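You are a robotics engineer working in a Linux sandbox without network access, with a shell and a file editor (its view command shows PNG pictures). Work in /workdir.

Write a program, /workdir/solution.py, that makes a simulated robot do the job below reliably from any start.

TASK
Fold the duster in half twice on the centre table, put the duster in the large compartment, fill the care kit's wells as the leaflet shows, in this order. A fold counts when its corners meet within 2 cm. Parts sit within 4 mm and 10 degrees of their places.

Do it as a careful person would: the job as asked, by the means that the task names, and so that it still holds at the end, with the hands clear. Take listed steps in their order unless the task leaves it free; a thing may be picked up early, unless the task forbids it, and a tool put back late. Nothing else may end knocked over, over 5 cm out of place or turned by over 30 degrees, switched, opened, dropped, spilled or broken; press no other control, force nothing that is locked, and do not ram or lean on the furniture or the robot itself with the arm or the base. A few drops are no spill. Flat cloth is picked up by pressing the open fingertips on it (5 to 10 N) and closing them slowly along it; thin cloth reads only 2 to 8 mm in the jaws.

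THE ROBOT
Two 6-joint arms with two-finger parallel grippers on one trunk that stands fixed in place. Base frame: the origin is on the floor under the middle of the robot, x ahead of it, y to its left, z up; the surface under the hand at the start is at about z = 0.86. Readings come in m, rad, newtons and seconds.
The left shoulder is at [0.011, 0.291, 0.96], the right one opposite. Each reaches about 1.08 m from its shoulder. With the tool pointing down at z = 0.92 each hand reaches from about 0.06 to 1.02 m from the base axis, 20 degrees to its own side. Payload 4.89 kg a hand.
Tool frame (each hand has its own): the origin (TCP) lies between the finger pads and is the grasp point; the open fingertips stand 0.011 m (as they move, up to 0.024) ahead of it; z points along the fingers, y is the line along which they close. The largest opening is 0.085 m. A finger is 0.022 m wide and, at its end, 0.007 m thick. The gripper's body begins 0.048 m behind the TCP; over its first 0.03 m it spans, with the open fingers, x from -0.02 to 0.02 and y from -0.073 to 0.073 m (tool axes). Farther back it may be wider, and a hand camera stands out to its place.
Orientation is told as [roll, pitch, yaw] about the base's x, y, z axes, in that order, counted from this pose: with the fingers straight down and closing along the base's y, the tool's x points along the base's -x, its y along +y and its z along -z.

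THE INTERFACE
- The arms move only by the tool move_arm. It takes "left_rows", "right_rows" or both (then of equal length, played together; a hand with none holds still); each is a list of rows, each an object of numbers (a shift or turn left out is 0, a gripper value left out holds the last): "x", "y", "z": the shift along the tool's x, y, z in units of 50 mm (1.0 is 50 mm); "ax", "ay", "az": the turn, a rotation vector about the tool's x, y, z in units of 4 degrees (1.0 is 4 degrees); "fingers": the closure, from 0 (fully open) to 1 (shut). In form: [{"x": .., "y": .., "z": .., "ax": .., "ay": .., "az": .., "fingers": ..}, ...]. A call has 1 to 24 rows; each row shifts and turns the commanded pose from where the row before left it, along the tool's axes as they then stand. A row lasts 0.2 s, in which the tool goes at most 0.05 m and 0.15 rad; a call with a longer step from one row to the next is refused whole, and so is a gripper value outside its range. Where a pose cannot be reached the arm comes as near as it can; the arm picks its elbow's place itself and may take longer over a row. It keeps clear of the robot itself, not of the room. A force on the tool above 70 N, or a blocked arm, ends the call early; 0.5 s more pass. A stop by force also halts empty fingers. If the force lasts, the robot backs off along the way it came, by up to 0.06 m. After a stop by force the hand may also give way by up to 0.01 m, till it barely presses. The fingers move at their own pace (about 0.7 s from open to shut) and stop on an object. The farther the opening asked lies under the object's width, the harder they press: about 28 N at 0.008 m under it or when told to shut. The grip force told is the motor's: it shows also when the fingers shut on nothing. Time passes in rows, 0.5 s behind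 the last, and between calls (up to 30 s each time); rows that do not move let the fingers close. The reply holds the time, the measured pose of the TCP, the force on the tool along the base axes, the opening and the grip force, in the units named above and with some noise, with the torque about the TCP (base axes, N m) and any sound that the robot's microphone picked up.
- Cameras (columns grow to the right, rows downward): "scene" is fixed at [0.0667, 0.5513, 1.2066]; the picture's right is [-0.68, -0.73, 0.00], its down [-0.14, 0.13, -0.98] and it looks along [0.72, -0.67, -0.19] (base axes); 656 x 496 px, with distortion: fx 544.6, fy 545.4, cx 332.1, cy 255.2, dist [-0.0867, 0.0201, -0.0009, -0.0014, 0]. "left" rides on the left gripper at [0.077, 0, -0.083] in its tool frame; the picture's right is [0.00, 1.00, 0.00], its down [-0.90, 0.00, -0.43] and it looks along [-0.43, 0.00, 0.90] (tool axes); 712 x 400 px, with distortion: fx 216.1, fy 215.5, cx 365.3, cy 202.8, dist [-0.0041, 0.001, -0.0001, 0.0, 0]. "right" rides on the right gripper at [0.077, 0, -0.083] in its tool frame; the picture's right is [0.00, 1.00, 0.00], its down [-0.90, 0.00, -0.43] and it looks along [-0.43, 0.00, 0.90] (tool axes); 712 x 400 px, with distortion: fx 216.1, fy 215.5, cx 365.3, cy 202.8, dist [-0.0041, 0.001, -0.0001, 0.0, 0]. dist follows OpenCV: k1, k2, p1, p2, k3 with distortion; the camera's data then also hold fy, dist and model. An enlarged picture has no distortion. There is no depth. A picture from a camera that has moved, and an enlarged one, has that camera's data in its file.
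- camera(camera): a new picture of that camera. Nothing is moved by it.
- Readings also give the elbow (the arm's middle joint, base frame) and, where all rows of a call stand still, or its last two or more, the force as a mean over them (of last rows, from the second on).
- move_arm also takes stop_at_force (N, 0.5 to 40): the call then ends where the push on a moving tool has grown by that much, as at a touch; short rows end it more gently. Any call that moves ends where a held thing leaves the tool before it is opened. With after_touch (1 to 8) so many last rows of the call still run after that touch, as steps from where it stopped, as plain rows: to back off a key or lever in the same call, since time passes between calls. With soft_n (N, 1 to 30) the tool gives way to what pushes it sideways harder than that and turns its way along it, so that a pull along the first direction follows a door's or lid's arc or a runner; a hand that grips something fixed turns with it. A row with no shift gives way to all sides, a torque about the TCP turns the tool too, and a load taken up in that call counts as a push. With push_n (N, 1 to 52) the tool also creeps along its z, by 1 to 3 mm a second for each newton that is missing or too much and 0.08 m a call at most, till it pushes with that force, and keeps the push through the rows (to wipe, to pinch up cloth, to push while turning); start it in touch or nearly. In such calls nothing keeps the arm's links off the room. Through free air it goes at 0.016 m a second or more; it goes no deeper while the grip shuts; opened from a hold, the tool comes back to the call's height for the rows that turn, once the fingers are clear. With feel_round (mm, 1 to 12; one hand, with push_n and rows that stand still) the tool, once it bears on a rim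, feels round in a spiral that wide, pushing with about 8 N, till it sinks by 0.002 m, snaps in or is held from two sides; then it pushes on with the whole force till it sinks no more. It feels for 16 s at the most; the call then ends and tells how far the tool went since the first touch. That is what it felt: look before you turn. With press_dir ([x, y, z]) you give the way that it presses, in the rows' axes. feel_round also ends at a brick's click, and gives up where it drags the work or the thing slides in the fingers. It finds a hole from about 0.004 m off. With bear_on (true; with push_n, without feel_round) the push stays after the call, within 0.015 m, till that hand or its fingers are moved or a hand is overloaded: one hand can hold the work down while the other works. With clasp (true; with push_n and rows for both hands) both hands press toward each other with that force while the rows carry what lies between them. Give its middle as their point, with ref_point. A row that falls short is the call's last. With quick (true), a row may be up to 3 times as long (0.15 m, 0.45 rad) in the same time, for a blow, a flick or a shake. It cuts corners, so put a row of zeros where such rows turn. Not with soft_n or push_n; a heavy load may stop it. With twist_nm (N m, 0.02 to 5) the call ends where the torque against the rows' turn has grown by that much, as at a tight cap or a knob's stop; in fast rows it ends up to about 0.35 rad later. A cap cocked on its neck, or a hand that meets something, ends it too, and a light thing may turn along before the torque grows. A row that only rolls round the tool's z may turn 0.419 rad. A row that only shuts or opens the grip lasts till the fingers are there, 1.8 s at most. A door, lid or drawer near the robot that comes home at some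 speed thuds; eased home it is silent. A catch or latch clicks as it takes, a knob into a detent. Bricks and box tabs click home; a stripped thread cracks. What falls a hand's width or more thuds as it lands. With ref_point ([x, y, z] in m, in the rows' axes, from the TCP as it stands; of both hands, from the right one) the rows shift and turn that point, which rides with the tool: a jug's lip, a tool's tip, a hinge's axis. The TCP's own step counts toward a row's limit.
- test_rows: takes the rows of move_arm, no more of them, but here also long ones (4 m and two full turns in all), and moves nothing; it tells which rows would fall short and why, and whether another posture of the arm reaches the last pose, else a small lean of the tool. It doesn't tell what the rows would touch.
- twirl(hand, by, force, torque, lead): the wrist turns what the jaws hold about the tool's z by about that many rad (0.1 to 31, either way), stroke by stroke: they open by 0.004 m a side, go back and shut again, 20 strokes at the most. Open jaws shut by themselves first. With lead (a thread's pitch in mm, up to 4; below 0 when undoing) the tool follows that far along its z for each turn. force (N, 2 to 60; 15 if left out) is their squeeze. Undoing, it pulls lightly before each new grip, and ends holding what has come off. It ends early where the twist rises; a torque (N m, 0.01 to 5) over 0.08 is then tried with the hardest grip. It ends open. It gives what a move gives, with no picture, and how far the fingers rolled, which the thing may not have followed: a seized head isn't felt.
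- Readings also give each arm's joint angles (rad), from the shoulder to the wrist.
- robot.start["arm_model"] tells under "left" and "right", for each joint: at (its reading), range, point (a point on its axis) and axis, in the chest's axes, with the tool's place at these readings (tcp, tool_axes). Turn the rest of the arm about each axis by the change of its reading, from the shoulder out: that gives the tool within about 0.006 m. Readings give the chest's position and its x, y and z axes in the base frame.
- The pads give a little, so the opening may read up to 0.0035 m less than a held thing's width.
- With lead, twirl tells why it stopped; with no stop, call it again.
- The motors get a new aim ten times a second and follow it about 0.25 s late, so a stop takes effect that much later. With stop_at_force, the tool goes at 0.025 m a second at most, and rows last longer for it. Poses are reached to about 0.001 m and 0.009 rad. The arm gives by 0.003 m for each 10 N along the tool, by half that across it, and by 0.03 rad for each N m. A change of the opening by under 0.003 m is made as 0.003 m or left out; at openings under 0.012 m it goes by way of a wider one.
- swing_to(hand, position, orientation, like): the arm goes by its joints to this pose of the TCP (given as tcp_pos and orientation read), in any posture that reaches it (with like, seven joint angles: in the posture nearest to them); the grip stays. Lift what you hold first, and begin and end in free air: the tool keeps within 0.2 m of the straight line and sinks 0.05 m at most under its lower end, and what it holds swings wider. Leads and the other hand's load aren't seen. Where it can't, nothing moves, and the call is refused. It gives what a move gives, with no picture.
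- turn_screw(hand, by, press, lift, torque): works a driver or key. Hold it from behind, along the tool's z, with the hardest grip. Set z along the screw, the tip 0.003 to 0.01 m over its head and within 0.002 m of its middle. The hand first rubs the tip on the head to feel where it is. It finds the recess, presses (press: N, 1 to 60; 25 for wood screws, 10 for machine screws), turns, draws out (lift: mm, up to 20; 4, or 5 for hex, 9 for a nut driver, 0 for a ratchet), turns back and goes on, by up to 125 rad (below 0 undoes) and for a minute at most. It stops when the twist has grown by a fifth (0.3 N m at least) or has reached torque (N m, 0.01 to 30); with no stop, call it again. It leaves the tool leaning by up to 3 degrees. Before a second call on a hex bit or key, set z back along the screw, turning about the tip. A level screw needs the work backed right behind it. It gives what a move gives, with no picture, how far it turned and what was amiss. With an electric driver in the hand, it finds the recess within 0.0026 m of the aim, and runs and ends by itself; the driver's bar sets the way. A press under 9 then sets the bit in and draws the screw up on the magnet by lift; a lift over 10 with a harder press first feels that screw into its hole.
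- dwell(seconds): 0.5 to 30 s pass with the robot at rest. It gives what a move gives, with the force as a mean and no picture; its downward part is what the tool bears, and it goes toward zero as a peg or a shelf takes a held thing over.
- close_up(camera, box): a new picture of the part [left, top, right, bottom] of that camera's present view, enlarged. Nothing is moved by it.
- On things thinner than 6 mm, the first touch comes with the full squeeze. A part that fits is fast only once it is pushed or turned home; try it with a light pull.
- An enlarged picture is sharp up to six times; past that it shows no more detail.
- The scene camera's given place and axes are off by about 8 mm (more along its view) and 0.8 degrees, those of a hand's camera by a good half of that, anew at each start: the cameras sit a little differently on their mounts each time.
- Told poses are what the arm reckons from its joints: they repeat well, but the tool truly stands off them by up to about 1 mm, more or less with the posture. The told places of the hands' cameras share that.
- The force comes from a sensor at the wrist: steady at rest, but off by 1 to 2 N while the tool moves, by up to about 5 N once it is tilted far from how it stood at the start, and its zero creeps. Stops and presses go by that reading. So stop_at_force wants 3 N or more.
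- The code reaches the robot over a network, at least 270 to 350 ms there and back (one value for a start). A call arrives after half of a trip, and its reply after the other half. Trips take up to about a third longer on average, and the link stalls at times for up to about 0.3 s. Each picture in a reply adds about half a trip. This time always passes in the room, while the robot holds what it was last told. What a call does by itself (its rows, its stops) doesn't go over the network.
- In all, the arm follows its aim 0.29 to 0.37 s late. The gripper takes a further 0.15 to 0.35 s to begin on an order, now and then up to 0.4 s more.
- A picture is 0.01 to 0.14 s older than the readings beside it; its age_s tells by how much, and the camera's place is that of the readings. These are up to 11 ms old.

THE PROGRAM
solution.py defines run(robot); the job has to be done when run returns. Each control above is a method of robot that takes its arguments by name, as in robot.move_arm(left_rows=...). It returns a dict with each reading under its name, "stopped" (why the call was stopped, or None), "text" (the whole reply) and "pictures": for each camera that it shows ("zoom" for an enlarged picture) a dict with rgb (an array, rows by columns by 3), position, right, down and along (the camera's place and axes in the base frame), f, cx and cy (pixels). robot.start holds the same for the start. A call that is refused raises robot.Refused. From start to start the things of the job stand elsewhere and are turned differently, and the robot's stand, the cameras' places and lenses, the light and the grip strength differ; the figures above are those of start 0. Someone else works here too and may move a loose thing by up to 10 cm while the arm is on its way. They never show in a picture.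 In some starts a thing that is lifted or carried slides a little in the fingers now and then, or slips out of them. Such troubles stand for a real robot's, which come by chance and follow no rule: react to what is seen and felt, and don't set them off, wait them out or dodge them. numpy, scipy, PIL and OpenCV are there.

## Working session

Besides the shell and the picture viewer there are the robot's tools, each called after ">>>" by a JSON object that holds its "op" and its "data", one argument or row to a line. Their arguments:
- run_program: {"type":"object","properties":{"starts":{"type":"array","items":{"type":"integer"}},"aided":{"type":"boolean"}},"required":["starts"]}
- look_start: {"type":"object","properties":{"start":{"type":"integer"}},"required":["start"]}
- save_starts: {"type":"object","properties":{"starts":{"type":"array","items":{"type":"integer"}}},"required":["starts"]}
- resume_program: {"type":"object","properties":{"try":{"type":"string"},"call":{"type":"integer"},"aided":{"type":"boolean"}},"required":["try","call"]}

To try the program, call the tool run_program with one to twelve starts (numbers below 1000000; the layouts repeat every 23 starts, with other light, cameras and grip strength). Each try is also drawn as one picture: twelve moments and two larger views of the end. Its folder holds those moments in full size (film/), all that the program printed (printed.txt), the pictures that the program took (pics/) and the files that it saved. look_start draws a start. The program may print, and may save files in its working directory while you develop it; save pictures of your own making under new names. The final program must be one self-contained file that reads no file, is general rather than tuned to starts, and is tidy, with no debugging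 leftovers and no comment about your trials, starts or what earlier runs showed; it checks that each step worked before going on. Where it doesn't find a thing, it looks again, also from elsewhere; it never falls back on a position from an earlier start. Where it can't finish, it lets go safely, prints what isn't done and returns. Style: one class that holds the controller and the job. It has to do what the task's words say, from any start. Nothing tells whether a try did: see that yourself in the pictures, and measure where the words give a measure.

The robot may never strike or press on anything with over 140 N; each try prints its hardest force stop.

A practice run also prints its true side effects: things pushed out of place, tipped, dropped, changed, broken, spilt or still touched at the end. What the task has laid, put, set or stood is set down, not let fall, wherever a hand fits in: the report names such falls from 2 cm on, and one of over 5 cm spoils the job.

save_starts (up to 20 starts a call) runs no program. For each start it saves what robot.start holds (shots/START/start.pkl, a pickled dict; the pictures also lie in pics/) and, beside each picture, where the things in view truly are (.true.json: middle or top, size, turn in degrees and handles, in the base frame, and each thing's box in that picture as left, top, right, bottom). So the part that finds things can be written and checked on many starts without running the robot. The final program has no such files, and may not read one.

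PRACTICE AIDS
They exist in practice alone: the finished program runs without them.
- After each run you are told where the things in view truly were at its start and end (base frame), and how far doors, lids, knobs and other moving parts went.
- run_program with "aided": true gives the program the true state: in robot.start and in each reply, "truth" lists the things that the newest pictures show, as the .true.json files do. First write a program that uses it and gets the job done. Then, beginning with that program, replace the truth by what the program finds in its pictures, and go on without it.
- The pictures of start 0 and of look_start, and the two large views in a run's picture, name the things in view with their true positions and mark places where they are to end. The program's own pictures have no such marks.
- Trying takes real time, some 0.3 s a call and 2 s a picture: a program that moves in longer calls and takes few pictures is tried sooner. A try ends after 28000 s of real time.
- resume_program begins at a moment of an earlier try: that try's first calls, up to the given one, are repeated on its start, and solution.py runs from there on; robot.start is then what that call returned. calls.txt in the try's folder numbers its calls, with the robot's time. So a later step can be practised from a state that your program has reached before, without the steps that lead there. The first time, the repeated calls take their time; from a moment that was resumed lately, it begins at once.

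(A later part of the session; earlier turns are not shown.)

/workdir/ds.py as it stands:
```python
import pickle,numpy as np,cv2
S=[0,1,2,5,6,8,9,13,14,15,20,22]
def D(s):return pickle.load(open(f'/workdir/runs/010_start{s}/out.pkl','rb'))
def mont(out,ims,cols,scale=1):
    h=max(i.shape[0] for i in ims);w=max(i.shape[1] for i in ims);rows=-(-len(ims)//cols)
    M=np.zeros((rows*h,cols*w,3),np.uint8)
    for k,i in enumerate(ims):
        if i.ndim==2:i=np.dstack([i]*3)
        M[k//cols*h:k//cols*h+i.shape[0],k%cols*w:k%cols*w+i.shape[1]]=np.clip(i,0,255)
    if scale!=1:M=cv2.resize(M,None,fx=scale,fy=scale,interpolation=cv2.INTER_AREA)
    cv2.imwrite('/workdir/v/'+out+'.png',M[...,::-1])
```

```bash
cd /workdir; cat src/30_camera.py
```

```text
    # ---- cameras ----

    def view_of(self, hand, picture):
        told = np.column_stack([picture["right"], picture["down"], picture["along"]])
        view = {"hand": hand, "rgb": picture["rgb"], "told": (vec(*picture["position"]), told),
                "focal": vec(picture["f"], picture.get("fy", picture["f"])), "centre": vec(picture["cx"], picture["cy"]),
                "dist": picture.get("dist", np.zeros(5)), "tool": self.pose(hand), "opening": self.width(hand)}
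        return self.developed(view)

    @staticmethod
    def mounted(view, mount):
        """A view whose told camera pose is corrected by a shift and a turn in the camera's own axes."""
        position, axes = view["told"]
        return {**view, "position": position + axes @ mount[:3], "axes": axes @ turn(mount[3:])}

    def developed(self, view):
        """Adds the corrected pose, balanced colours and the mask of what the fingers leave free."""
        view = self.mounted(view, self.mount[view["hand"]])
        white = self.white[view["hand"]]
        colours = cv2.GaussianBlur((view["rgb"] / (170.0 if white is None else white)).astype(np.float32), (0, 0), 0.8)
        hsv = cv2.cvtColor(colours, cv2.COLOR_RGB2HSV)
        hsv[..., 0] = (hsv[..., 0] + 30) % 360 - 30
        free = np.ones(colours.shape[:2], np.float32)
        point, axes = view["tool"]
        tips, links = self.finger_balls(view["opening"]), self.hand_balls(view["opening"])[:16]
        for balls, side in itertools.product((tips, links), (-1, 1)):
            cloud = (balls[:, None, :3] + (balls[:, None, 3:] + 0.0015) * CORNERS)[side * balls[:, 1] > 0].reshape(-1, 3)
            self.blank(free, view, point + cloud @ axes.T)
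        return {**view, "colours": colours, "tones": np.log(colours + 0.25), "hsv": hsv, "free": free, "likeness": {}}

    @staticmethod
    def blank(mask, view, cloud):
        cv2.fillConvexPoly(mask, cv2.convexHull(np.clip(project(view, cloud), -5000, 5000).astype(np.int32)), 0)

    def picture(self, hand):
        return self.view_of(hand, self.call("camera", camera=hand)["pictures"][hand])

    def close_up(self, hand, points):
        """An enlarged view of the space that the given points span."""
        lens = self.robot.start["pictures"][hand]
        point, axes = self.pose(hand)
        now = self.mounted({"told": (point + axes @ CAMERA_MOUNT, axes @ CAMERA_AXES), "focal": lens["f"],
                            "centre": vec(lens["cx"], lens["cy"]), "dist": np.zeros(5)}, self.mount[hand])
        pixels = project(now, np.reshape(points, (-1, 3)))
        size = vec(*lens["rgb"].shape[1::-1])
        half = np.minimum(np.maximum(np.ptp(pixels, axis=0) / 2, size / 12), size / 2)
        middle = np.clip((pixels.min(0) + pixels.max(0)) / 2, half, size - half)
        box = [int(round(edge)) for edge in (*(middle - half), *(middle + half))]
        return self.view_of(hand, self.call("close_up", camera=hand, box=box)["pictures"]["zoom"])

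    def viewpoint(self, hand, target, distance, axes=TOOL_DOWN, alone=False):
        """A free pose, leant as little as can be from the given axes, that has the target in clear sight."""
        leant, _ = self.leanings(axes)
        for further in (0.0, 0.04, 0.08, 0.14):
            points = target - leant @ ((distance + further) * CLEAR_SIGHT + CAMERA_MOUNT)
            good = self.reachable(hand, points, leant, STRETCH - 0.005)
            good &= self.clearance(hand, points, leant, FULL_OPENING) > 0.02
            good &= alone | (self.apart_from_other(hand, points, leant) > 0.02)
            if good.any():
                return points[np.argmax(good)], leant[np.argmax(good)]
        raise Trouble("no place to look from")

    def look(self, hand, target, distance, extent, axes=TOOL_DOWN):
        """Brings a camera to bear on a box (half sizes: extent) around the target and returns the view."""
        self.travel({hand: self.viewpoint(hand, target, distance, axes)}, FULL_OPENING if self.load[hand] is None else None)
        self.call("dwell", seconds=0.5)
        return self.close_up(hand, target + extent * CORNERS)

    # ---- finding the case ----

    def well(self, name):
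        return placed(self.case, vec(*PARTS[name]["well"], CASE_FLOOR))

    def plate_middle(self):
        return placed(self.case, vec(0, (PLATE_AREA[2] + PLATE_AREA[3]) / 2, PLATE))

    def spot_case(self, view):
        """How well the case's dark rim and free wells can be matched in a wide view, and its place and turn there."""
        step, area, half = 0.002, (0.35, 1.3, -0.9, 0.5), 0.23
        pixels = project(view, grid(area, step, RIM - 0.003))
        plan, shown = sample(view["tones"][..., 1], pixels), sample(view["free"], pixels) > 0.99
        plan[~shown] = plan[shown].mean()
        cells = grid((-half, half + step / 2, -half, half + step / 2), step, 0)
        best = -1.0, None
        for angle in np.radians(np.arange(-42, 43, 3)):
            local = cells @ turn(angle * UP)
            dark = inside(local, CASE_AREA) & ~inside(local, PLATE_AREA)
            used = inside(local, CASE_AREA, 0.012) & ~inside(local, COMPARTMENT_AREA)
            for name, part in PARTS.items():
                well = np.linalg.norm(local[..., :2] - part["well"], axis=-1) < part["shape"][0][0] + WELL_PLAY
                dark, used = dark | well, used & ~(well & (name in self.seated))
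            pattern = ((dark[used].mean() - dark) * used).astype(np.float32)
            weight = (used / used.sum()).astype(np.float32)
            spread = cv2.matchTemplate(plan ** 2, weight, cv2.TM_CCORR) - cv2.matchTemplate(plan, weight, cv2.TM_CCORR) ** 2
            fit = cv2.matchTemplate(plan, pattern, cv2.TM_CCORR) / (used.sum() * pattern[used].std() * np.sqrt(spread + 0.003))
            row, column = np.unravel_index(np.argmax(fit), fit.shape)
            if fit[row, column] > best[0]:
                best = fit[row, column], vec(area[0] + half + row * step, area[2] + half + column * step, angle)
        return best

    def plate_edges(self, eye):
        """Points on the free wells' rims and the plate's border as seen from an eye, the ways onto the plate, and weights."""
        ring = np.array([heading(angle) for angle in np.arange(32) * np.pi / 16])
        pieces = [(vec(*part["well"], PLATE) + (part["shape"][0][0] + WELL_PLAY) * ring, ring, np.ones(len(ring)))
                  for name, part in PARTS.items() if name not in self.seated]
        near, far, right, left = PLATE_AREA
        corners = np.array([(near, right, PLATE), (far, right, PLATE), (far, left, PLATE), (near, left, PLATE)])
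        for start, end in zip(corners, np.roll(corners, -1, 0)):
            inward = np.cross(UP, unit(end - start))
            line = np.linspace(start, end, 22)[1:-1] + (RIM - PLATE) * UP * ((eye - start) @ inward < 0)
            pieces.append((line, np.tile(inward, (len(line), 1)), np.full(len(line), 0.25)))
        return [np.concatenate(column) for column in zip(*pieces)]

    def fit_case(self, views, case, mount=None, reaches=(0.005, 0.002, 0.001), play=0.1):
        """Fits the case, and a camera's mount if one is given, to the plate's edges; also tells the share that fits."""
        guess = np.concatenate([case, [] if mount is None else mount])
        doubt = vec(play, play, 6 * play, *[0.015] * 3, *[0.025] * 3)[:len(guess)]

        def shown(view, values, points):
            return project(view if mount is None else self.mounted(view, values[3:]), placed(values, points))

        def misses(values):
            return np.concatenate([weights * np.sum((shown(view, values, points) - edges) * normals, -1)
                                   for view, points, edges, normals, weights in seen] + [(values - guess) / doubt])

        values, masks = guess, [self.unhidden(view) for view in views]
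        for reach in reaches:
            seen, count = [], 0
            for view, mask in zip(views, masks):
                points, inward, weights = self.plate_edges(in_frame(values, view["position"]))
                pixels = shown(view, values, points)
                normals = unit(shown(view, values, points + 1e-4 * np.cross(inward, UP)) - pixels)[:, ::-1] * vec(-1, 1)
                normals *= np.sign(np.sum(normals * (shown(view, values, points + 1e-4 * inward) - pixels), -1))[:, None]
                span = max(2.0, reach * pixels_per_metre(view, placed(values, points.mean(0))))
                edges, steepness = nearest_edges(view["tones"][..., 1], pixels, normals, span)
                visible = sample(mask, pixels[None])[0] > 0.99
                good = visible & (steepness > 0.015)
                seen.append((view, points[good], edges[good], normals[good], weights[good]))
                count += visible.sum()
            values = least_squares(misses, values, loss="cauchy", f_scale=0.7, x_scale=0.001).x
        gaps = misses(values)[:-len(guess)] / np.concatenate([weights for *_, weights in seen])
        return values, np.sum(np.abs(gaps) < 2.0) / max(count, 16)

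    def set_case(self, case):
        """Takes a new pose of the case, and of the parts that sit in it."""
        self.case = case
        self.fixtures["case"] = [box_on(case, CASE_AREA, TABLE, RIM), box_on(case, PLATE_AREA, PLATE, 2.0),
                                 box_on(case, COMPARTMENT_AREA, CASE_FLOOR + self.lining, 2.0)]
        for name in self.seated:
            self.parts[name] = {"foot": self.well(name), "axis": UP, "mark": 1.0}

    def balance(self, view):
        """Takes the grey board's colour beside the case as that camera's white."""
        local = grid(widened(CASE_AREA, 0.045), 0.004, BOARD)
        pixels = project(view, placed(self.case, local[~inside(local, CASE_AREA, 0.015) & (local[..., 0] < 0)]))[None]
        self.white[view["hand"]] = np.median(sample(view["rgb"], pixels)[sample(view["free"], pixels) > 0.99], 0)

    def find_board(self, view):
        step = 0.002
        self.bench = self.case
        cells = grid(widened(CASE_AREA, 0.2), step, BOARD)
        grey = np.clip(2 - sample(view["hsv"][..., 1], project(view, placed(self.bench, cells))) / 0.07, -1, 1)
        grey[inside(cells, CASE_AREA, 0.02)] = 0
        cover = ndimage.uniform_filter(grey, np.round(BOARD_SIZE / step).astype(int), mode="constant", cval=-1)
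        x, y, _ = cells.reshape(-1, 3)[np.argmax(cover + 2 * inside(cells, (0, 0, 0, 0), 0.06))] - step / 2
        self.board = widened((x, x, y, y), *BOARD_SIZE / 2)
        self.fixtures["board"] = [box_on(self.bench, self.board, TABLE, BOARD)]

    def look_for_case(self):
        """Finds the case from high above and returns the view that shows it."""
        last = [] if self.case is None else [self.case + vec(-0.03, 0, 0)]
        for place in last + [(0.76, -0.2), (0.85, 0.0), (0.8, -0.45)]:
            wide = self.look("right", at_height(place, TABLE), 0.45, vec(0.25, 0.4 if last else 0.5, 0))
            fit, case = self.spot_case(wide)
            if fit > 0.45:
                self.set_case(self.fit_case([wide], case)[0])
                return wide
        raise Trouble("the care kit was not found")

    def find_case(self):
        """Finds the case and its board, and with its wells finds how the right hand's camera is mounted."""
        self.fixtures["unseen"] = [UNSEEN]
        wide = self.look_for_case()
        views = [self.look("right", self.plate_middle(), distance, vec(0.11, 0.07, 0),
                           turn(vec(roll, pitch, 0)) @ turn(yaw * UP) @ TOOL_DOWN)
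                 for yaw, pitch, roll, distance in ((1.4, 0, 0.3, 0.25), (0.6, 0.35, -0.25, 0.33), (0, -0.35, 0, 0.23),
                                                    (-1.4, 0, -0.3, 0.25), (0, 0.15, 0, 0.23))]
        values, fit = self.fit_case(views, self.case, np.zeros(6), (0.007, 0.003, 0.001, 0.001))
        if fit < 0.6:
            raise Trouble("the wells could not be measured")
        self.mount["right"] = values[3:]
        self.set_case(values[:3])
        self.balance(self.developed(wide))
        self.find_board(self.developed(wide))

    def support(self, points, margin=0.0):
        """The height of the surface under points."""
        local = in_frame(self.case, points)
        return np.select([inside(local, PLATE_AREA), inside(local, CASE_AREA),
                          inside(in_frame(self.bench, points), self.board, margin)],
                         [PLATE, CASE_FLOOR + self.lining, BOARD], TABLE)

    # ---- finding the parts ----

    @staticmethod
    def length(name):
        return PARTS[name]["shape"][-1][2]

    def middle(self, name):
        return self.parts[name]["foot"] + self.parts[name]["axis"] * self.length(name) / 2

    def unhidden(self, view, name=None):
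        """The mask of the pixels that neither the fingers nor the parts (but for the named one) cover."""
        mask = view["free"].copy()
        if self.grip:
            self.blank(mask, view, view["tool"][0] + self.load["right"][:-8, :3] @ view["tool"][1].T)
        distances = {other: np.linalg.norm(self.middle(other) - view["position"]) for other in self.parts}
        for other, part in self.parts.items():
            if other != name and part["mark"] > 0 and distances[other] < distances.get(name, 9) + 0.01:
                for radius, low, high, _ in PARTS[other]["shape"]:
                    low = PLATE - CASE_FLOOR if other in self.seated and low == 0 else low - 0.001
                    self.blank(mask, view, outline(view, part["foot"][None], part["axis"][None],
                                                   (radius + 0.001, low, high + 0.001))[0][0])
        return mask

    def outlines(self, name, view, foot, axis, count=8):
        """The colour and the outline of each of a part's cylinders; what is sunk into the plate has no share."""
        shape = PARTS[name]["shape"]
        for index, cylinder in enumerate(shape):
            points, pixels, normals, share = outline(view, foot, axis, cylinder, count, *shape[index + 1:])
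            sunk = (points[..., 2] < PLATE - 0.002) & inside(in_frame(self.case, foot), PLATE_AREA)[:, None]
            yield cylinder[3], points, pixels, normals, share * ~sunk

    def evidence(self, name, views, masks, foot, axis, gap):
        """For arrays of poses: how well the visible outline shows the part's colour against another, and how much is visible."""
        total = seen = 0.0
        for view, mask in zip(views, masks):
            span = (gap * pixels_per_metre(view, foot + axis * self.length(name) / 2))[:, None, None]
            for index, (colour, _, pixels, normals, share) in enumerate(self.outlines(name, view, foot, axis)):
                within, without = pixels - span * normals, pixels + span * normals
                step = np.linalg.norm(sample(view["tones"], within) - sample(view["tones"], without), axis=-1)
                share = (0.4 if index and colour == "black" else 1.0) * share * sample(mask, within)
                tint = sample(likeness(view, colour), within)
                total += np.sum(share * tint * np.minimum(step / COLOURS[colour][3], 1), -1)
                seen += share.sum(-1)
        return total / np.maximum(seen, min(0.3 + 0.3 * len(views), 1.2)), seen

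    def fit_part(self, name, views, foot, axis, play, masks=None):
        """Moves a part's rough pose within its play (shifts, turns) till its outline lies on edges; marks it from 0 to 1.

        Each picture may shift a little as well, as the arm's readings are not exact.
        """
        masks = masks or [self.unhidden(view, name) for view in views]
        half = self.length(name) / 2
        start = foot + half * axis
        scales = [pixels_per_metre(view, start) for view in views]
        values = np.zeros(5 + 2 * len(views))

        def posed(values):
            shifted = [{**view, "centre": view["centre"] + 0.0007 * scale * shift}
                       for view, scale, shift in zip(views, scales, values[5:].reshape(-1, 2))]
            return start + values[:3] @ play[0], turn(values[3:5] @ play[1]), shifted

        def gaps(values):
            centre, turned, shifted = posed(values)
            return np.concatenate([np.sum((project(shifted[index], centre + local @ turned.T) - edges) * normals, -1) / scales[index]
                                   for index, local, edges, normals in seen])

        for reach in (0.005, 0.003, 0.002, 0.001):
            centre, turned, shifted = posed(values)
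            seen, columns = [], []
            for index, (view, mask, scale) in enumerate(zip(shifted, masks, scales)):
                for colour, (points,), (pixels,), (normals,), (share,) in self.outlines(
                        name, view, (centre - half * turned @ axis)[None], (turned @ axis)[None], 16):
                    rough = 0.0007 * (colour == "bristle")
                    edges, steepness = nearest_edges(view["tones"], pixels, normals, max(1.5, (reach + rough) * scale),
                                                     likeness(view, colour), 0.0012 * scale)
                    tint = sample(likeness(view, colour), (edges - 0.0012 * scale * normals)[None])[0]
                    seen.append((index, (points - centre) @ turned, edges, normals))
                    columns.append([share * (sample(mask, pixels[None])[0] > 0.99), 0 * share + rough,
                                    np.minimum(steepness / (0.2 * COLOURS[colour][3]), 1) * (0.5 + 0.5 * tint)])
            shares, roughness, trusts = np.hstack(columns)
            for _ in range(3):
                now = gaps(values)
                slopes = np.stack([gaps(values + 1e-3 * step) - now for step in np.eye(len(values))], 1) / 1e-3
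                weights = shares * trusts / (1 + (now / (0.3 * reach + roughness)) ** 2) / 0.0001 ** 2
                values = values - np.linalg.solve(slopes.T * weights @ slopes + np.eye(len(values)),
                                                  slopes.T * weights @ now + values)
        centre, turned, shifted = posed(values)
        foot, axis = centre - half * turned @ axis, turned @ axis
        fitting = np.sum(shares * trusts * (np.abs(gaps(values)) < 0.0007 + roughness)) / max(shares.sum(), 0.6)
        shown, visible = self.evidence(name, shifted, masks, foot[None], axis[None], 0.0015)
        return {"foot": foot, "axis": axis, "mark": np.sqrt(shown[0] * fitting), "visible": visible[0]}

    def best_fits(self, name, views, masks, foot, axis, play, count):
        """Fits the most promising few of many rough poses."""
        marks = self.evidence(name, views, masks, foot, axis, 0.0025)[0]
        radius, _, body, _ = PARTS[name]["shape"][0]
        others = [other for other, part in self.parts.items() if other == name or part["mark"] == 0]
        for height in (0.3 * body, 0.7 * body):
            marks[self.distance(foot + height * axis, [*others, *self.fixtures]) < radius - 0.004] = 0
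        for _ in range(count):
            best = np.argmax(marks)
            if marks[best] > 0.15:
                yield self.fit_part(name, views, foot[best], axis[best], play(axis[best]), masks)
            marks[(np.linalg.norm(foot - foot[best], axis=1) < 0.012) & (axis @ axis[best] > 0.95)] = 0

    def search(self, name, views, places, askew):
        """The best pose of a part near any of the given places (standing, lying or, if asked, askew) and its close rivals."""
        radius, _, body, colour = PARTS[name]["shape"][0]
        half = self.length(name) / 2
        masks = [self.unhidden(view, name) for view in views]
        floor = places + (self.support(places) - places[:, 2])[:, None] * UP
        lures = []
        for view, mask in zip(views, masks):
            busy = np.linalg.norm(cv2.morphologyEx(view["tones"], cv2.MORPH_GRADIENT, np.ones((3, 3))), axis=-1)
            lure = (likeness(view, colour) * mask * (0.1 + np.minimum(2 * busy / COLOURS[colour][3], 1) ** 2)).astype(np.float32)
            size = radius * view["focal"][0] / max(view["position"][2] - PLATE, 0.1)
            lures.append(cv2.GaussianBlur(lure, (0, 0), size) - 0.7 * cv2.GaussianBlur(lure, (0, 0), 2.5 * size))

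        def tilted(tilt, count, around=2 * np.pi):
            return [np.cos(tilt) * UP + np.sin(tilt) * heading(angle) for angle in np.arange(count) * around / count]

        ends = len(PARTS[name]["shape"])
        postures = [([UP] + tilted(0.38, 4 if half < radius else 0), half, 700), (tilted(np.pi / 2, 10 * ends, np.pi * ends), radius, 700)]
        if askew:
            postures += [(tilted(tilt, 14), body / 2 * np.cos(tilt) + radius * np.sin(tilt) - 0.005, 300) for tilt in (0.4, 0.8, 1.2)]
        found = []
        for axes, rise, count in postures:
            middles = floor + rise * UP
            lure = np.max([sample(image, project(view, middles)[:, None])[:, 0] for view, image in zip(views, lures)], 0)
            middles = middles[np.argsort(-lure)[:count]]
            axis = np.repeat(axes, len(middles), 0)
            foot = np.tile(middles, (len(axes), 1)) - axis * (half if rise == half else body / 2)
            found += self.best_fits(name, views, masks, foot, axis, lambda rough: freedom(rough, 0.01 if askew else 0.003, 0.15),
                                    4 if count > 300 else 2)
        rivals = []
        for part in sorted(found, key=lambda part: -part["mark"]):
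            apart = all(np.linalg.norm(part["foot"] - other["foot"] + half * (part["axis"] - other["axis"])) > 0.02 for other in rivals)
            if apart and part["mark"] > max([0.7 * SURE] + [other["mark"] - 0.15 for other in rivals]):
                rivals.append(part)
        return rivals[:3]

    def top_first(self, name, views, part):
        """Turns a lying part's pose end for end if its seam, or else its place beside the board, says so."""
        foot, axis, length = part["foot"], part["axis"], self.length(name)
        if len(PARTS[name]["shape"]) > 1:
            return part
        vote = 10 * axis[2] if abs(axis[2]) > 0.5 else 0.02 * np.sign(axis @ (foot - at_height(self.bench, foot[2])))
        for view in views if PARTS[name]["seam"] and abs(axis[2]) <= 0.5 else ():
            near = unit(np.cross(axis, np.cross(view["position"] - foot, axis)))
            band = PARTS[name]["shape"][0][0] * turn(np.linspace(-0.9, 0.9, 15)[:, None] * axis) @ near
            for sign, height in ((1, SEAM * length), (-1, (1 - SEAM) * length)):
                pixels = project(view, foot + (height + np.arange(-0.0035, 0.0036, 0.00025))[:, None, None] * axis + band)
                if sample(view["free"], pixels).min() > 0.99:
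                    tones = sample(view["tones"], pixels)
                    line = np.median(np.linalg.norm(2 * tones[5:-5] - tones[:-10] - tones[10:], axis=-1), 1)
                    vote += sign * line.max()
        return part if vote > 0 else {**part, "foot": foot + length * axis, "axis": -axis}

    def levelled(self, name, views, part):
        """A fitted pose made exact if the part plainly stands or lies on a level surface, else None."""
        radius, _, body, _ = PARTS[name]["shape"][0]
        foot, axis = part["foot"], part["axis"]
        under = self.support(foot + np.outer([0.005, body - 0.005], axis))
        if axis[2] > np.cos(0.2):
            top = foot + axis * self.length(name)
            foot, axis = at_height(top, self.support(top, radius / 2)), UP
        elif abs(axis[2]) < 0.3 and under[0] == under[1]:
            foot, axis = at_height(foot, under[0] + radius), unit(at_height(axis, 0))
        else:
            return None
        level = self.fit_part(name, views, foot, axis, freedom(axis))
        in_case = inside(in_frame(self.case, foot), CASE_AREA, 0.01)
        return level if level["mark"] > part["mark"] - 0.15 and not in_case else None

    def inspect(self, name, guess):
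        """Measures a part's doubtful pose from close by and from three sides."""
        half = self.length(name) / 2
        middle = guess["foot"] + half * guess["axis"]
        views = [self.look("right", middle, 0.23, half + 0.025, turn(lean) @ turn(yaw * UP) @ TOOL_DOWN)
                 for yaw, lean in ((1.2, vec(0.3, 0, 0)), (0, vec(0, -0.3, 0)), (-1.2, vec(-0.3, 0, 0)))]
        places = at_height(middle, 0) + grid(widened((0, 0, 0, 0), 0.025), 0.002, 0).reshape(-1, 3)
        fits = [self.fit_part(name, views, guess["foot"], guess["axis"], freedom(guess["axis"], 0.02, 0.3)),
                *self.search(name, views, places, True)]
        part = self.top_first(name, views, max(fits, key=lambda part: part["mark"]))
        log("inspected", name, guess["mark"], part["mark"], self.err(name, part))
        return self.levelled(name, views, part) or part

    def sits(self, name, views):
        """Whether views show a part standing in its well."""
        part = self.fit_part(name, views, self.well(name), UP, freedom(UP, lean=0.15 if len(views) > 1 else 1e-4))
        log("sits", name, len(views), part["mark"], part["visible"], (part["foot"] - self.well(name)) * 1000, part["axis"][2])
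        top = part["foot"] + self.length(name) * (part["axis"] - UP)
        return part["mark"] > (LIKELY if name in self.seated else SURE) and np.linalg.norm(top - self.well(name)) < 0.0045

    def check_case(self):
        """Finds the case anew and sees which parts sit in their wells; returns the views of the plate."""
        self.look_for_case()
        views = [self.look("right", self.plate_middle() + 0.02 * UP, 0.28, vec(0.13, 0.1, 0.02), turn(vec(roll, 0.1, 0)) @ TOOL_DOWN)
                 for roll in (0.4, -0.4)]
        self.set_case(self.fit_case(views, self.case)[0])
        self.seated = {name for name in PARTS if self.sits(name, views)}
        self.set_case(self.case)
        return views

    def survey(self):
        """Looks for all parts: in front of the case first, then farther round for those that are missing."""
        self.fixtures["unseen"] = [UNSEEN]
        views, doubts = self.check_case() if self.parts else [], {}
        wanted = sorted(set(PARTS) - self.seated, key=lambda name: list(COLOURS).index(PARTS[name]["shape"][0][3]))
        for name in set(wanted) & set(self.parts):
            self.parts[name]["mark"] = 0.0
        near, _, right, left = self.board
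        for x, ys in ((near + 0.05, (right + 0.03, (right + left) / 2, left)), (near + 0.2, (left, 0, right - 0.05)),
                      (near + 0.12, (right - 0.12, -0.1, 0.1, left + 0.15))):
            if not wanted:
                break
            views += [self.look("right", placed(self.bench, vec(x, y, PLATE)), 0.31, vec(0.12, 0.19, 0)) for y in ys]
            places = placed(self.bench, grid((near - 0.06, x + 0.13, min(ys) - 0.18, max(ys) + 0.16), 0.004, 0).reshape(-1, 3))
            for name in list(wanted):
                rivals = self.search(name, views, places, len(views) > 5)
                log("search", name, len(views), vec(0, *[r["mark"] for r in rivals]), self.err(name, rivals[0]) if rivals else "")
                if rivals:
                    level = self.levelled(name, views, self.top_first(name, views, rivals[0]))
                    self.parts[name] = level or rivals[0]
                    doubts[name] = [] if level and len(rivals) == 1 else rivals
                    if rivals[0]["mark"] > (SURE if PARTS[name]["shape"][0][3] not in ("black", "white") else 0.55):
                        wanted.remove(name)
        for name, rivals in doubts.items():
            if rivals:
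                self.parts[name] = max((self.inspect(name, rival) for rival in rivals), key=lambda part: part["mark"])
        del self.fixtures["unseen"]
```

```bash
cd /workdir; cat src/40_parts.py; cat e9.py; cat rp.py; ls runs | sed 's/_start.*//' | sort | uniq -c; nproc; free -g
```

```text
    # ---- handling the parts ----

    def grips(self, name):
        """Ways to hold a part, cheapest first: (cost, lean from its axis, its foot and its axis in the tool frame)."""
        radius, _, body, _ = PARTS[name]["shape"][0]
        tip, length = tip_ahead(2 * radius), self.length(name)
        heights = np.arange(0.0005, length, 0.001)
        options = []
        for lean, height, beyond in itertools.product(np.radians([0, 10, 20, 30, 38, 45, 52, 64, 75, 90, 105]),
                                                      np.arange(0.01, body - 0.005, 0.004), (0.0, 0.005, 0.01)):
            for side in (1, -1) if lean else (1,):
                axis = vec(side * np.sin(lean), 0, -np.cos(lean))
                foot = vec(0, 0, tip - beyond) - height * axis
                x, _, z = (foot + heights[:, None] * axis).T
                held = heights[(np.abs(x) < 0.0105) & (z < tip) & (z > tip - 0.037) & (heights < body)]
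                fouls = (np.abs(x) < 0.02 + radius) & (z - radius * np.sin(lean) < tip - np.where(heights < body, 0.04, 0.056))
                if len(held) >= 10 and not fouls.any() and (beyond == 0 or lean > 0.6):
                    cost = 0.06 * max(22 - len(held), 0) + 15 * abs(held.mean() - 0.45 * length)
                    options.append((cost + (2 * lean if lean < 0.6 else abs(lean - (0.8 if lean < 1 else 1.57))), lean, foot, axis))
        return sorted(options, key=lambda option: option[0])

    @staticmethod
    def holds(grip, foot, axis, spins):
        """Tool poses, one for each spin about its axis, that hold a part at the given pose in the given grip."""
        first = unit(np.cross(UP if abs(axis[2]) < 0.95 else vec(1, 0, 0), axis))
        closing = turn(np.outer(spins, axis)) @ first
        world = tool_axes(np.broadcast_to(axis, closing.shape), closing)
        axes = world @ tool_axes(grip[3], vec(0, 1, 0)).T
        return foot - axes @ grip[2], axes

    def take_as_held(self, name, part):
        """Notes how a part at a pose lies in the right hand, and points round it, and under it, to keep clear of things."""
        point, axes = self.pose("right")
        foot, axis = (part["foot"] - point) @ axes * vec(1, 0, 1), unit(part["axis"] @ axes * vec(1, 0, 1))
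        self.grip = 0.0, np.arccos(-axis[2]), foot, axis
        ring = turn(np.outer(np.arange(8) * np.pi / 4, axis)) @ vec(0, 1, 0)
        points = np.vstack([foot + height * axis + 1.08 * radius * ring for radius, low, high, _ in PARTS[name]["shape"]
                            for height in np.linspace(low, high, 3)])
        points = np.vstack([points, points[:8] - SAG * UP @ axes])
        self.load["right"] = np.column_stack([points, np.zeros(len(points))])

    def held_pose(self):
        point, axes = self.pose("right")
        return {"foot": point + axes @ self.grip[2], "axis": axes @ self.grip[3], "mark": 1.0}

    def best_hold(self, name, grip, foot, axis, spare, at_well=False):
        """The cost and the spin of the best way to stand at a part's pose, with the fingers so much wider than it."""
        spins = np.arange(36) * np.pi / 18 if abs(axis[2]) > 0.2 else vec(0, np.pi)
        points, axes = self.holds(grip, foot, axis, spins)
        good = axes[:, 2, 2] < -0.57
        for rise in (0.0, 0.045):
            good &= self.reachable("right", points + rise * UP, axes, STRETCH + 0.004 * (rise > 0))
        if not good.any():
            return np.inf, 0.0
        spins, points, axes = spins[good], points[good], axes[good]
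        opening = 2 * PARTS[name]["shape"][0][0] + spare
        floor = np.min([self.clearance("right", points, axes, size, list(self.parts), False) for size in (opening, opening - spare)], 0)
        around = np.min([self.clearance("right", points + rise * UP, axes, opening, [name, *self.fixtures], False)
                         for rise in (0.0, 0.02, 0.045)], 0)
        cost = (3 * np.clip(1 - around / 0.008, 0, 1) + 0.3 * np.clip(1 - floor / 0.003, 0, 1) + 2 * np.abs(axes[:, 2, 1])
                + (0.5 if at_well else 0.2) * (1 + axes[:, 0, 0]) + 0.1 * np.abs(self.skeleton("right", points, axes)["roll"]))
        cost[(around < 0.001) | (floor < 0.0005)] = np.inf
        return cost.min(), spins[np.argmin(cost)]

    def free_spots(self, name, origin, lying):
        """Level places away from the duster's side where a part can be put down, the nearest and roomiest first."""
        near, far, right, left = self.board
        radius = self.length(name) / 2 if lying else PARTS[name]["shape"][0][0]
        local = grid((near + 0.012, far - 0.1, right - 0.14, left - 0.12), 0.012, 0).reshape(-1, 3)
        level = ~inside(local, self.board, radius + 0.02) | inside(local, self.board, -radius - 0.008) & (not lying)
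        spots = placed(self.bench, local[level & (local[:, 0] > near + radius)])
        spots = spots[~inside(in_frame(self.case, spots), CASE_AREA, radius + 0.012)]
        spots[:, 2] = self.support(spots)
        room = np.minimum(self.distance(spots + 0.015 * UP, [name, *self.fixtures]) - radius, 0.05)
        cost = np.linalg.norm(spots - origin, axis=1) - 12 * room
        chosen = []
        for index in np.argsort(cost):
            if room[index] > 0.02 and all(np.linalg.norm(spots[index] - other) > 0.05 for other in chosen):
                chosen.append(spots[index])
        return chosen[:5]

    def plan_move(self, name, to_well):
        """How to take a part nearer to its well: straight in, else stood up, else laid with its top toward the robot."""
        radius = PARTS[name]["shape"][0][0]
        part = self.held_pose() if self.grip else self.parts[name]
        toward = -heading(self.bench[2])
        beds = [spot + radius * UP - toward * self.length(name) / 2 for spot in self.free_spots(name, part["foot"], True)]
        for at_well, least, most, feet, axis in ((True, 0.0, 0.6, [self.well(name)] if to_well else [], UP),
                                                 (False, 0.0, 1.0, self.free_spots(name, part["foot"], False), UP),
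                                                 (False, 0.6, 2.5, beds, toward)):
            best = {"cost": np.inf}
            for grip in [self.grip] if self.grip else self.grips(name):
                if feet and grip[0] < best["cost"] and least <= grip[1] < most:
                    taking, spin = (0.0, 0.0) if self.grip else self.best_hold(name, grip, part["foot"], part["axis"], TAKING_ROOM)
                    for rank, foot in enumerate(feet if grip[0] + taking < best["cost"] else ()):
                        putting, end_spin = self.best_hold(name, grip, foot, axis, LEAVING_ROOM, at_well)
                        cost = grip[0] + taking + putting + 0.2 * rank
                        if cost < best["cost"]:
                            best = {"cost": cost, "grip": grip, "spin": spin, "at_well": at_well,
                                    "foot": foot, "axis": axis, "end_spin": end_spin}
            if best["cost"] < np.inf:
                return best
        raise Trouble("no way to move the " + name)

    def hold_pose(self, grip, part, spin):
        points, axes = self.holds(grip, part["foot"], part["axis"], [spin])
        return points[0], axes[0]

    def hover(self, pose, opening):
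        """The lowest pose straight above the given one that is well clear of everything."""
        points = pose[0] + np.outer(np.arange(0.015, 0.16, 0.005), UP)
        axes = np.broadcast_to(pose[1], (len(points), 3, 3))
        free = self.clearance("right", points, axes, opening) > 0.013
        if self.load["right"] is None:
            free &= self.clearance("right", points, axes, 0.01) > 0.013
        return self.within_reach("right", points[min(len(free) - np.argmin(free[::-1]), len(free) - 1) if not free.all() else 0], pose[1])

    def seen_again(self, name, view):
        """A resting part's pose fitted anew in one view."""
        return self.fit_part(name, [view], self.parts[name]["foot"], self.parts[name]["axis"], freedom(self.parts[name]["axis"]))

    def all_in_place(self, view, target):
        """Whether the loose parts round the target are still where they were last seen, as far as a view shows."""
        for name, known in self.parts.items():
            if name not in self.seated | {target} and known["mark"] > 0 and np.linalg.norm(self.middle(name) - self.middle(target)) < 0.16:
                part = self.seen_again(name, view)
                if part["visible"] > 0.7 and part["mark"] < 0.8 * LIKELY:
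                    log("moved?", name, part["mark"], part["visible"], self.err(name, known))
                    return False
        return True

    def approach(self, name, to_well):
        """Brings the hand over a part, confirms by sight where it is, and returns the plan for moving it."""
        doubted = None
        for _ in range(4):
            if self.parts.get(name, {"mark": 0})["mark"] == 0:
                self.survey()
                if name in self.seated:
                    return None
                if self.parts.get(name, {"mark": 0})["mark"] == 0:
                    raise Trouble("the " + name + " was not found")
            plan, before = self.plan_move(name, to_well), self.parts[name]
            self.travel({"right": self.hover(self.hold_pose(plan["grip"], before, plan["spin"]), FULL_OPENING)}, FULL_OPENING)
            undisturbed = doubted is not None or self.all_in_place(self.picture("right"), name)
            part = self.seen_again(name, self.close_up("right", self.middle(name) + (self.length(name) / 2 + 0.015) * CORNERS))
            moved = np.linalg.norm(part["foot"] - before["foot"])
            log("approach", name, plan["at_well"], plan["cost"], "lean", plan["grip"][1], undisturbed, part["mark"], moved, self.err(name, part))
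            if undisturbed and part["mark"] > (LIKELY if moved < 0.004 else SURE):
                self.parts[name] = part
                if moved < 0.004:
                    return plan
            elif doubted is not None and np.linalg.norm(doubted - before["foot"]) < 0.005:
                return plan
            else:
                doubted, before["mark"] = before["foot"], 0.0
        raise Trouble("the " + name + " could not be seen clearly")

    def gripping(self, name):
        return abs(self.width("right") - 2 * PARTS[name]["shape"][0][0] + 0.001) < 0.0045

    def steer(self, offset, goal):
        """Shifts the right hand sideways till the readings put a point of the tool frame over the goal."""
        for _ in range(3):
            point, axes = self.pose("right")
            miss = at_height(goal - point - axes @ offset, 0)
            if np.linalg.norm(miss) < 0.0003:
                break
            self.shift(["right"], miss)

    def take(self, name, plan):
        point, axes = self.hold_pose(plan["grip"], self.parts[name], plan["spin"])
        width = 2 * PARTS[name]["shape"][0][0]
        self.move([{"right": (self.hover((point, axes), width + TAKING_ROOM)[0], axes)}], opening=width + TAKING_ROOM)
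        stop = self.move([{"right": (point, axes)}], 0.006, stop_at_force=6)
        if stop and np.linalg.norm(self.pose("right")[0] - point) > 0.004:
            raise Trouble("the fingers met something above the " + name)
        self.steer(plan["grip"][2], self.parts[name]["foot"])
        self.stay(["right"], 3, np.linspace(width + 0.006, width - 0.01, 3))
        self.call("dwell", seconds=0.5)
        if not self.gripping(name):
            raise Trouble("the " + name + " is not in the fingers: %.4f" % self.width("right"))
        self.take_as_held(name, self.parts.pop(name))

    def skimming(self, ways):
        """Row poses through waypoints, each as low as is clear of things, and how far the held part is over the ground."""
        points, axes = self.trace([{"right": pose} for pose in ways], CARRY_STEP, 0.09)["right"]
        points, axes = np.vstack([self.aim["right"][0], points]), np.concatenate([[self.aim["right"][1]], axes])
        points[:, 2] = 0
        centres, radii = self.balls("right", points, axes, self.width("right"))
        rungs = np.arange(1.09, 0.875, -0.005)
        free = np.array([(self.distance(centres + rung * UP) - radii).min(-1) > 0.007 for rung in rungs])
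        lowest = rungs[np.maximum(np.argmin(free, 0) - 1, 0)]
        rows = np.arange(len(points))
        points[:, 2] = np.max(lowest - 0.01 * np.maximum(np.abs(rows[:, None] - rows) - 1, 0), 1)
        bottom = points[:, 2] + (axes[:, 2] @ self.load["right"][:, :3].T).min(1)
        return points, axes, bottom - self.support(points)

    def carry(self, name, goal):
        """Takes the held part to a pose gently and low, and as far as can be over the case, whose walls would stop a roll."""
        middle = self.grip[2] + self.grip[3] * self.length(name) / 2
        near, far, right, left = widened(CASE_AREA, -0.045)

        def over_case(pose, aside):
            local = np.clip(in_frame(self.case, pose[0] + pose[1] @ middle) + vec(0, aside, 0), (near, right, 0), (far, left, 2))
            return placed(self.case, local) - pose[1] @ middle, pose[1]

        best = np.inf, None
        for ways in [[over_case(self.aim["right"], aside), over_case(goal, 0), goal] for aside in (0, -0.07, 0.07)] + [[goal]]:
            points, axes, fall = self.skimming(ways)
            exposed = ~inside(in_frame(self.case, points + axes @ middle), CASE_AREA, -0.015)
            turning = np.linalg.norm(np.gradient(axes @ self.grip[3], axis=0), axis=1) > 0.02
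            risk = np.sum((fall + 0.02) * (1 + exposed * (2 + 3 * turning)))
            if risk < best[0] and self.reachable("right", points, axes, STRETCH + 0.008).all():
                best = risk, (points, axes)
        if best[1] is None:
            return self.travel({"right": goal}, step=CARRY_STEP)
        stop = (self.move([{"right": (best[1][0][0], best[1][1][0])}], CARRY_STEP) or self.play({"right": best[1]})
                or self.move([{"right": goal}], CARRY_STEP))
        if stop:
            raise Trouble("the arm was stopped: " + stop)

    def track_case(self, view):
        """Measures the case anew from close by, so that the arm's own small errors drop out; tells whether it could."""
        case, fit = self.fit_case([view], self.case, reaches=(0.004, 0.002, 0.001), play=0.004)
        log("sight", fit, (placed(case, vec(0, -0.1, 0)) - placed(self.case, vec(0, -0.1, 0)))[:2] * 1000)
        if fit > 0.45:
            self.set_case(case)
        return fit > 0.45

    def lower(self, goal):
        """Lowers the held part till it touches; returns how far above its goal its foot should then be."""
        down = self.held_pose()["foot"][2] - goal[2] + 0.008
        self.shift(["right"], -down * UP, step=0.004, stop_at_force=4)
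        log("lower", (self.held_pose()["foot"] - goal) * 1000, vec(*self.state["right_contact_force"]))
        return self.held_pose()["foot"][2] - goal[2]

    def set_down(self, plan):
        """Brings the held part down on its goal, feeling for the well if it meets the rim; returns how far it stays short."""
        goal = plan["foot"]
        point, axes = self.hold_pose(self.grip, plan, plan["end_spin"])
        self.move([{"right": (at_height(point, self.aim["right"][0][2]), axes)}], CARRY_STEP)
        over = goal[2] + (0.023 if plan["at_well"] else 0.01)
        if self.shift(["right"], min(over - self.held_pose()["foot"][2], 0) * UP, step=0.005, stop_at_force=4):
            return self.held_pose()["foot"][2] - goal[2]
        self.steer(self.grip[2], goal)
        short = self.lower(goal)
        if plan["at_well"] and 0.008 < short < PLATE - CASE_FLOOR + 0.006:
            self.stay(["right"], 3, push_n=5, feel_round=4, press_dir=(-UP @ self.aim["right"][1]).tolist())
            log("feel", (self.held_pose()["foot"] - goal) * 1000)
            if self.held_pose()["foot"][2] < goal[2] + short - 0.0015:
                short = self.lower(goal)
        return short

    def put(self, name, plan):
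        """Carries the held part to its goal. One that has slid in the fingers is stood on a free spot, to be taken anew."""
        sighted = True
        for _ in range(3):
            self.carry(name, self.hover(self.hold_pose(self.grip, plan, plan["end_spin"]), self.width("right")))
            if self.gripping(name) and plan["at_well"]:
                sighted = self.track_case(self.close_up("right", plan["foot"] + vec(-0.01, 0, 0.015) + vec(0.06, 0.08, 0) * CORNERS))
                plan["foot"] = self.well(name)
                log("inhand", name, self.err(name, self.held_pose()))
            short = self.set_down(plan) if self.gripping(name) and (sighted or not plan["at_well"]) else np.inf
            if not self.gripping(name):
                break
            if short < (0.008 if plan["at_well"] else 0.04):
                self.let_go(name, {"foot": plan["foot"], "axis": plan["axis"], "mark": float(sighted)})
                return plan["at_well"]
            if short < np.inf:
                held = self.held_pose()
                self.take_as_held(name, {**held, "foot": at_height(held["foot"], min(held["foot"][2], PLATE))})
                self.shift(["right"], 0.02 * UP, step=0.01)
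            log("REGRIP", name, short)
            plan = self.plan_move(name, False)
        raise Trouble("the " + name + " could not be put down")

    def let_go(self, name, part):
        opening = 2 * PARTS[name]["shape"][0][0] + LEAVING_ROOM
        self.stay(["right"], 4, np.minimum(opening, np.linspace(opening - 0.006, opening + 0.003, 4)))
        self.grip = self.load["right"] = None
        self.parts[name] = part
        point, axes = self.aim["right"]
        self.move([{"right": (point + 0.015 * UP, axes)}, {"right": self.hover((point, axes), FULL_OPENING)}], 0.012)

    def check_seat(self, name):
        """Looks whether the part just let go stands in its well."""
        self.stay(["right"], 3, FULL_OPENING)
        view = self.close_up("right", self.middle(name) + vec(0.06, 0.08, 0.04) * CORNERS)
        self.seated.add(name)
        self.track_case(view)
        if not self.sits(name, [view]):
            self.survey()

    def recover(self, name):
        """After a trouble: puts down what is still held, draws the hand back and looks at everything anew."""
        self.fixtures.pop("unseen", None)
        if self.grip and self.gripping(name):
            self.shift(["right"], (TABLE - 0.02 - self.held_pose()["foot"][2]) * UP, step=0.005, stop_at_force=4)
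        self.grip = self.load["right"] = None
        self.stay(["right"], 3, min(max(self.width("right"), 2 * PARTS[name]["shape"][0][0] + LEAVING_ROOM), FULL_OPENING))
        point, axes = self.aim["right"]
        self.move([{"right": self.within_reach("right", at_height(point, max(point[2], 1.02)), axes)}], 0.02)
        self.survey()

    def move_part(self, name, to_well):
        """One move of a part toward its well; tells whether it went as planned."""
        try:
            plan = self.approach(name, to_well)
            if plan:
                self.take(name, plan)
                if self.put(name, plan):
                    self.check_seat(name)
            return True
        except Trouble as trouble:
            log("TROUBLE", trouble)
            self.recover(name)
            return False

    def fill_wells(self):
        """Seats the parts in the leaflet's order, and goes over them again as long as a last look finds one amiss."""
        patience = dict.fromkeys(PARTS, 10)
        for _ in range(3):
            for name in PARTS:
                while name not in self.seated and patience[name] > 0:
                    patience[name] -= 1 if self.move_part(name, True) else 3
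            self.survey()
            if all(name in self.seated or patience[name] <= 0 for name in PARTS):
                break
@guarded
def run(robot):
    s=CareKitJob(robot);t0=time.time();LIMIT[0]=520
    s.rest('left');s.find_case();s.rest('right');s.find_work_area();log('zone',np.array(s.zone),s.fixtures['dispenser'][0][0]-s.fixtures['dispenser'][0][2]-at_height(s.case,0))
    s.fixtures['unseen']=[UNSEEN];s.adjust_left_camera();s.rest('left')
    s.survey();s.clear_work_area()
    s.stow(*s.fold_duster());s.rest('left');s.look('right',placed(s.case,vec(0,.06,PLATE)),.3,vec(.13,.13,0));s.note('END')
# replay of dumped views
import sys,time,pickle,glob
sys.path.insert(0,'/workdir')
def log(*a):pass
exec(''.join(open(f).read() for f in sorted(glob.glob('/workdir/src/[0-8]*.py'))))
from ds import mont
import fake
TN=dict(zip(PARTS,['fret oil bottle','polish bottle','guitar slide','dusting brush','lube stick','bridge pin tube','wax pot','pick tin']))
CareKitJob.err=CareKitJob.note=CareKitJob.cloth_err=lambda *a:''
def recs(run):
    f=open('/workdir/runs/%s/views.pkl'%run,'rb')
    while True:
        try:yield pickle.load(f)
        except (EOFError,pickle.UnpicklingError):return
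_F=fake.Fake(0)
def load(r):
    j=CareKitJob(_F);j.__dict__.update(pickle.loads(pickle.dumps(r['job'])));j.state=dict(r['state']);v=dict(r['view']);v['rgb']=cv2.imdecode(v.pop('png'),1)
    return j,j.developed(v)
def tr(r,name):
    return next((t for t in r['truth'] or [] if t['name']==TN.get(name,name)),None)
def draw(j,n,v,p,im,col=(255,0,255)):
    for c,pts,pix,nn,sh in j.outlines(n,v,p['foot'][None],p['axis'][None],16):
        for q,w in zip(pix[0],sh[0]):
            if w>0 and np.abs(q).max()<2000:cv2.circle(im,tuple(np.round(q).astype(int).tolist()),2,col,-1)
    return im
def text(im,s):cv2.putText(im,s,(4,20),0,0.7,(255,255,0),2);return im

def paint(j,d,truth=None,hold=None):
    c=d['cells'];im=np.clip(d['colours']*170,0,255).astype(np.uint8).copy();o=c[0,0];R=turn(j.bench[2]*UP)
    px=lambda p:tuple(np.round(((vec(*p)-o)@R)[1::-1]*1000).astype(int).tolist())
    for p in d['border'][::3]:cv2.circle(im,px(p),0,(0,0,255),-1)
    for k in d['corners']:
        cv2.circle(im,px(k['point']),4,(0,0,0),1);cv2.putText(im,'%d'%(k['mark']*100),np.add(px(k['point']),(5,-5)).tolist(),0,0.55,(0,0,0),2)
    for i,p in enumerate(truth or []):cv2.drawMarker(im,px(p),(0,160,0),0,12,2)
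    if hold is not None:cv2.line(im,px(hold['points'][0]),px(hold['points'][1]),(255,0,255) if hold['inward'] is None else (0,120,255),2)
    return im
      1 003
      1 004
      4 005
      1 006
      4 007
      1 008
      1 009
     12 010
      4 011
      4 012
      8 013
      6 014
     12 015
     12 016
     12 017
2
               total        used        free      shared  buff/cache   available
Mem:               3           0           3           0           0           3
Swap:              0           0           0
```

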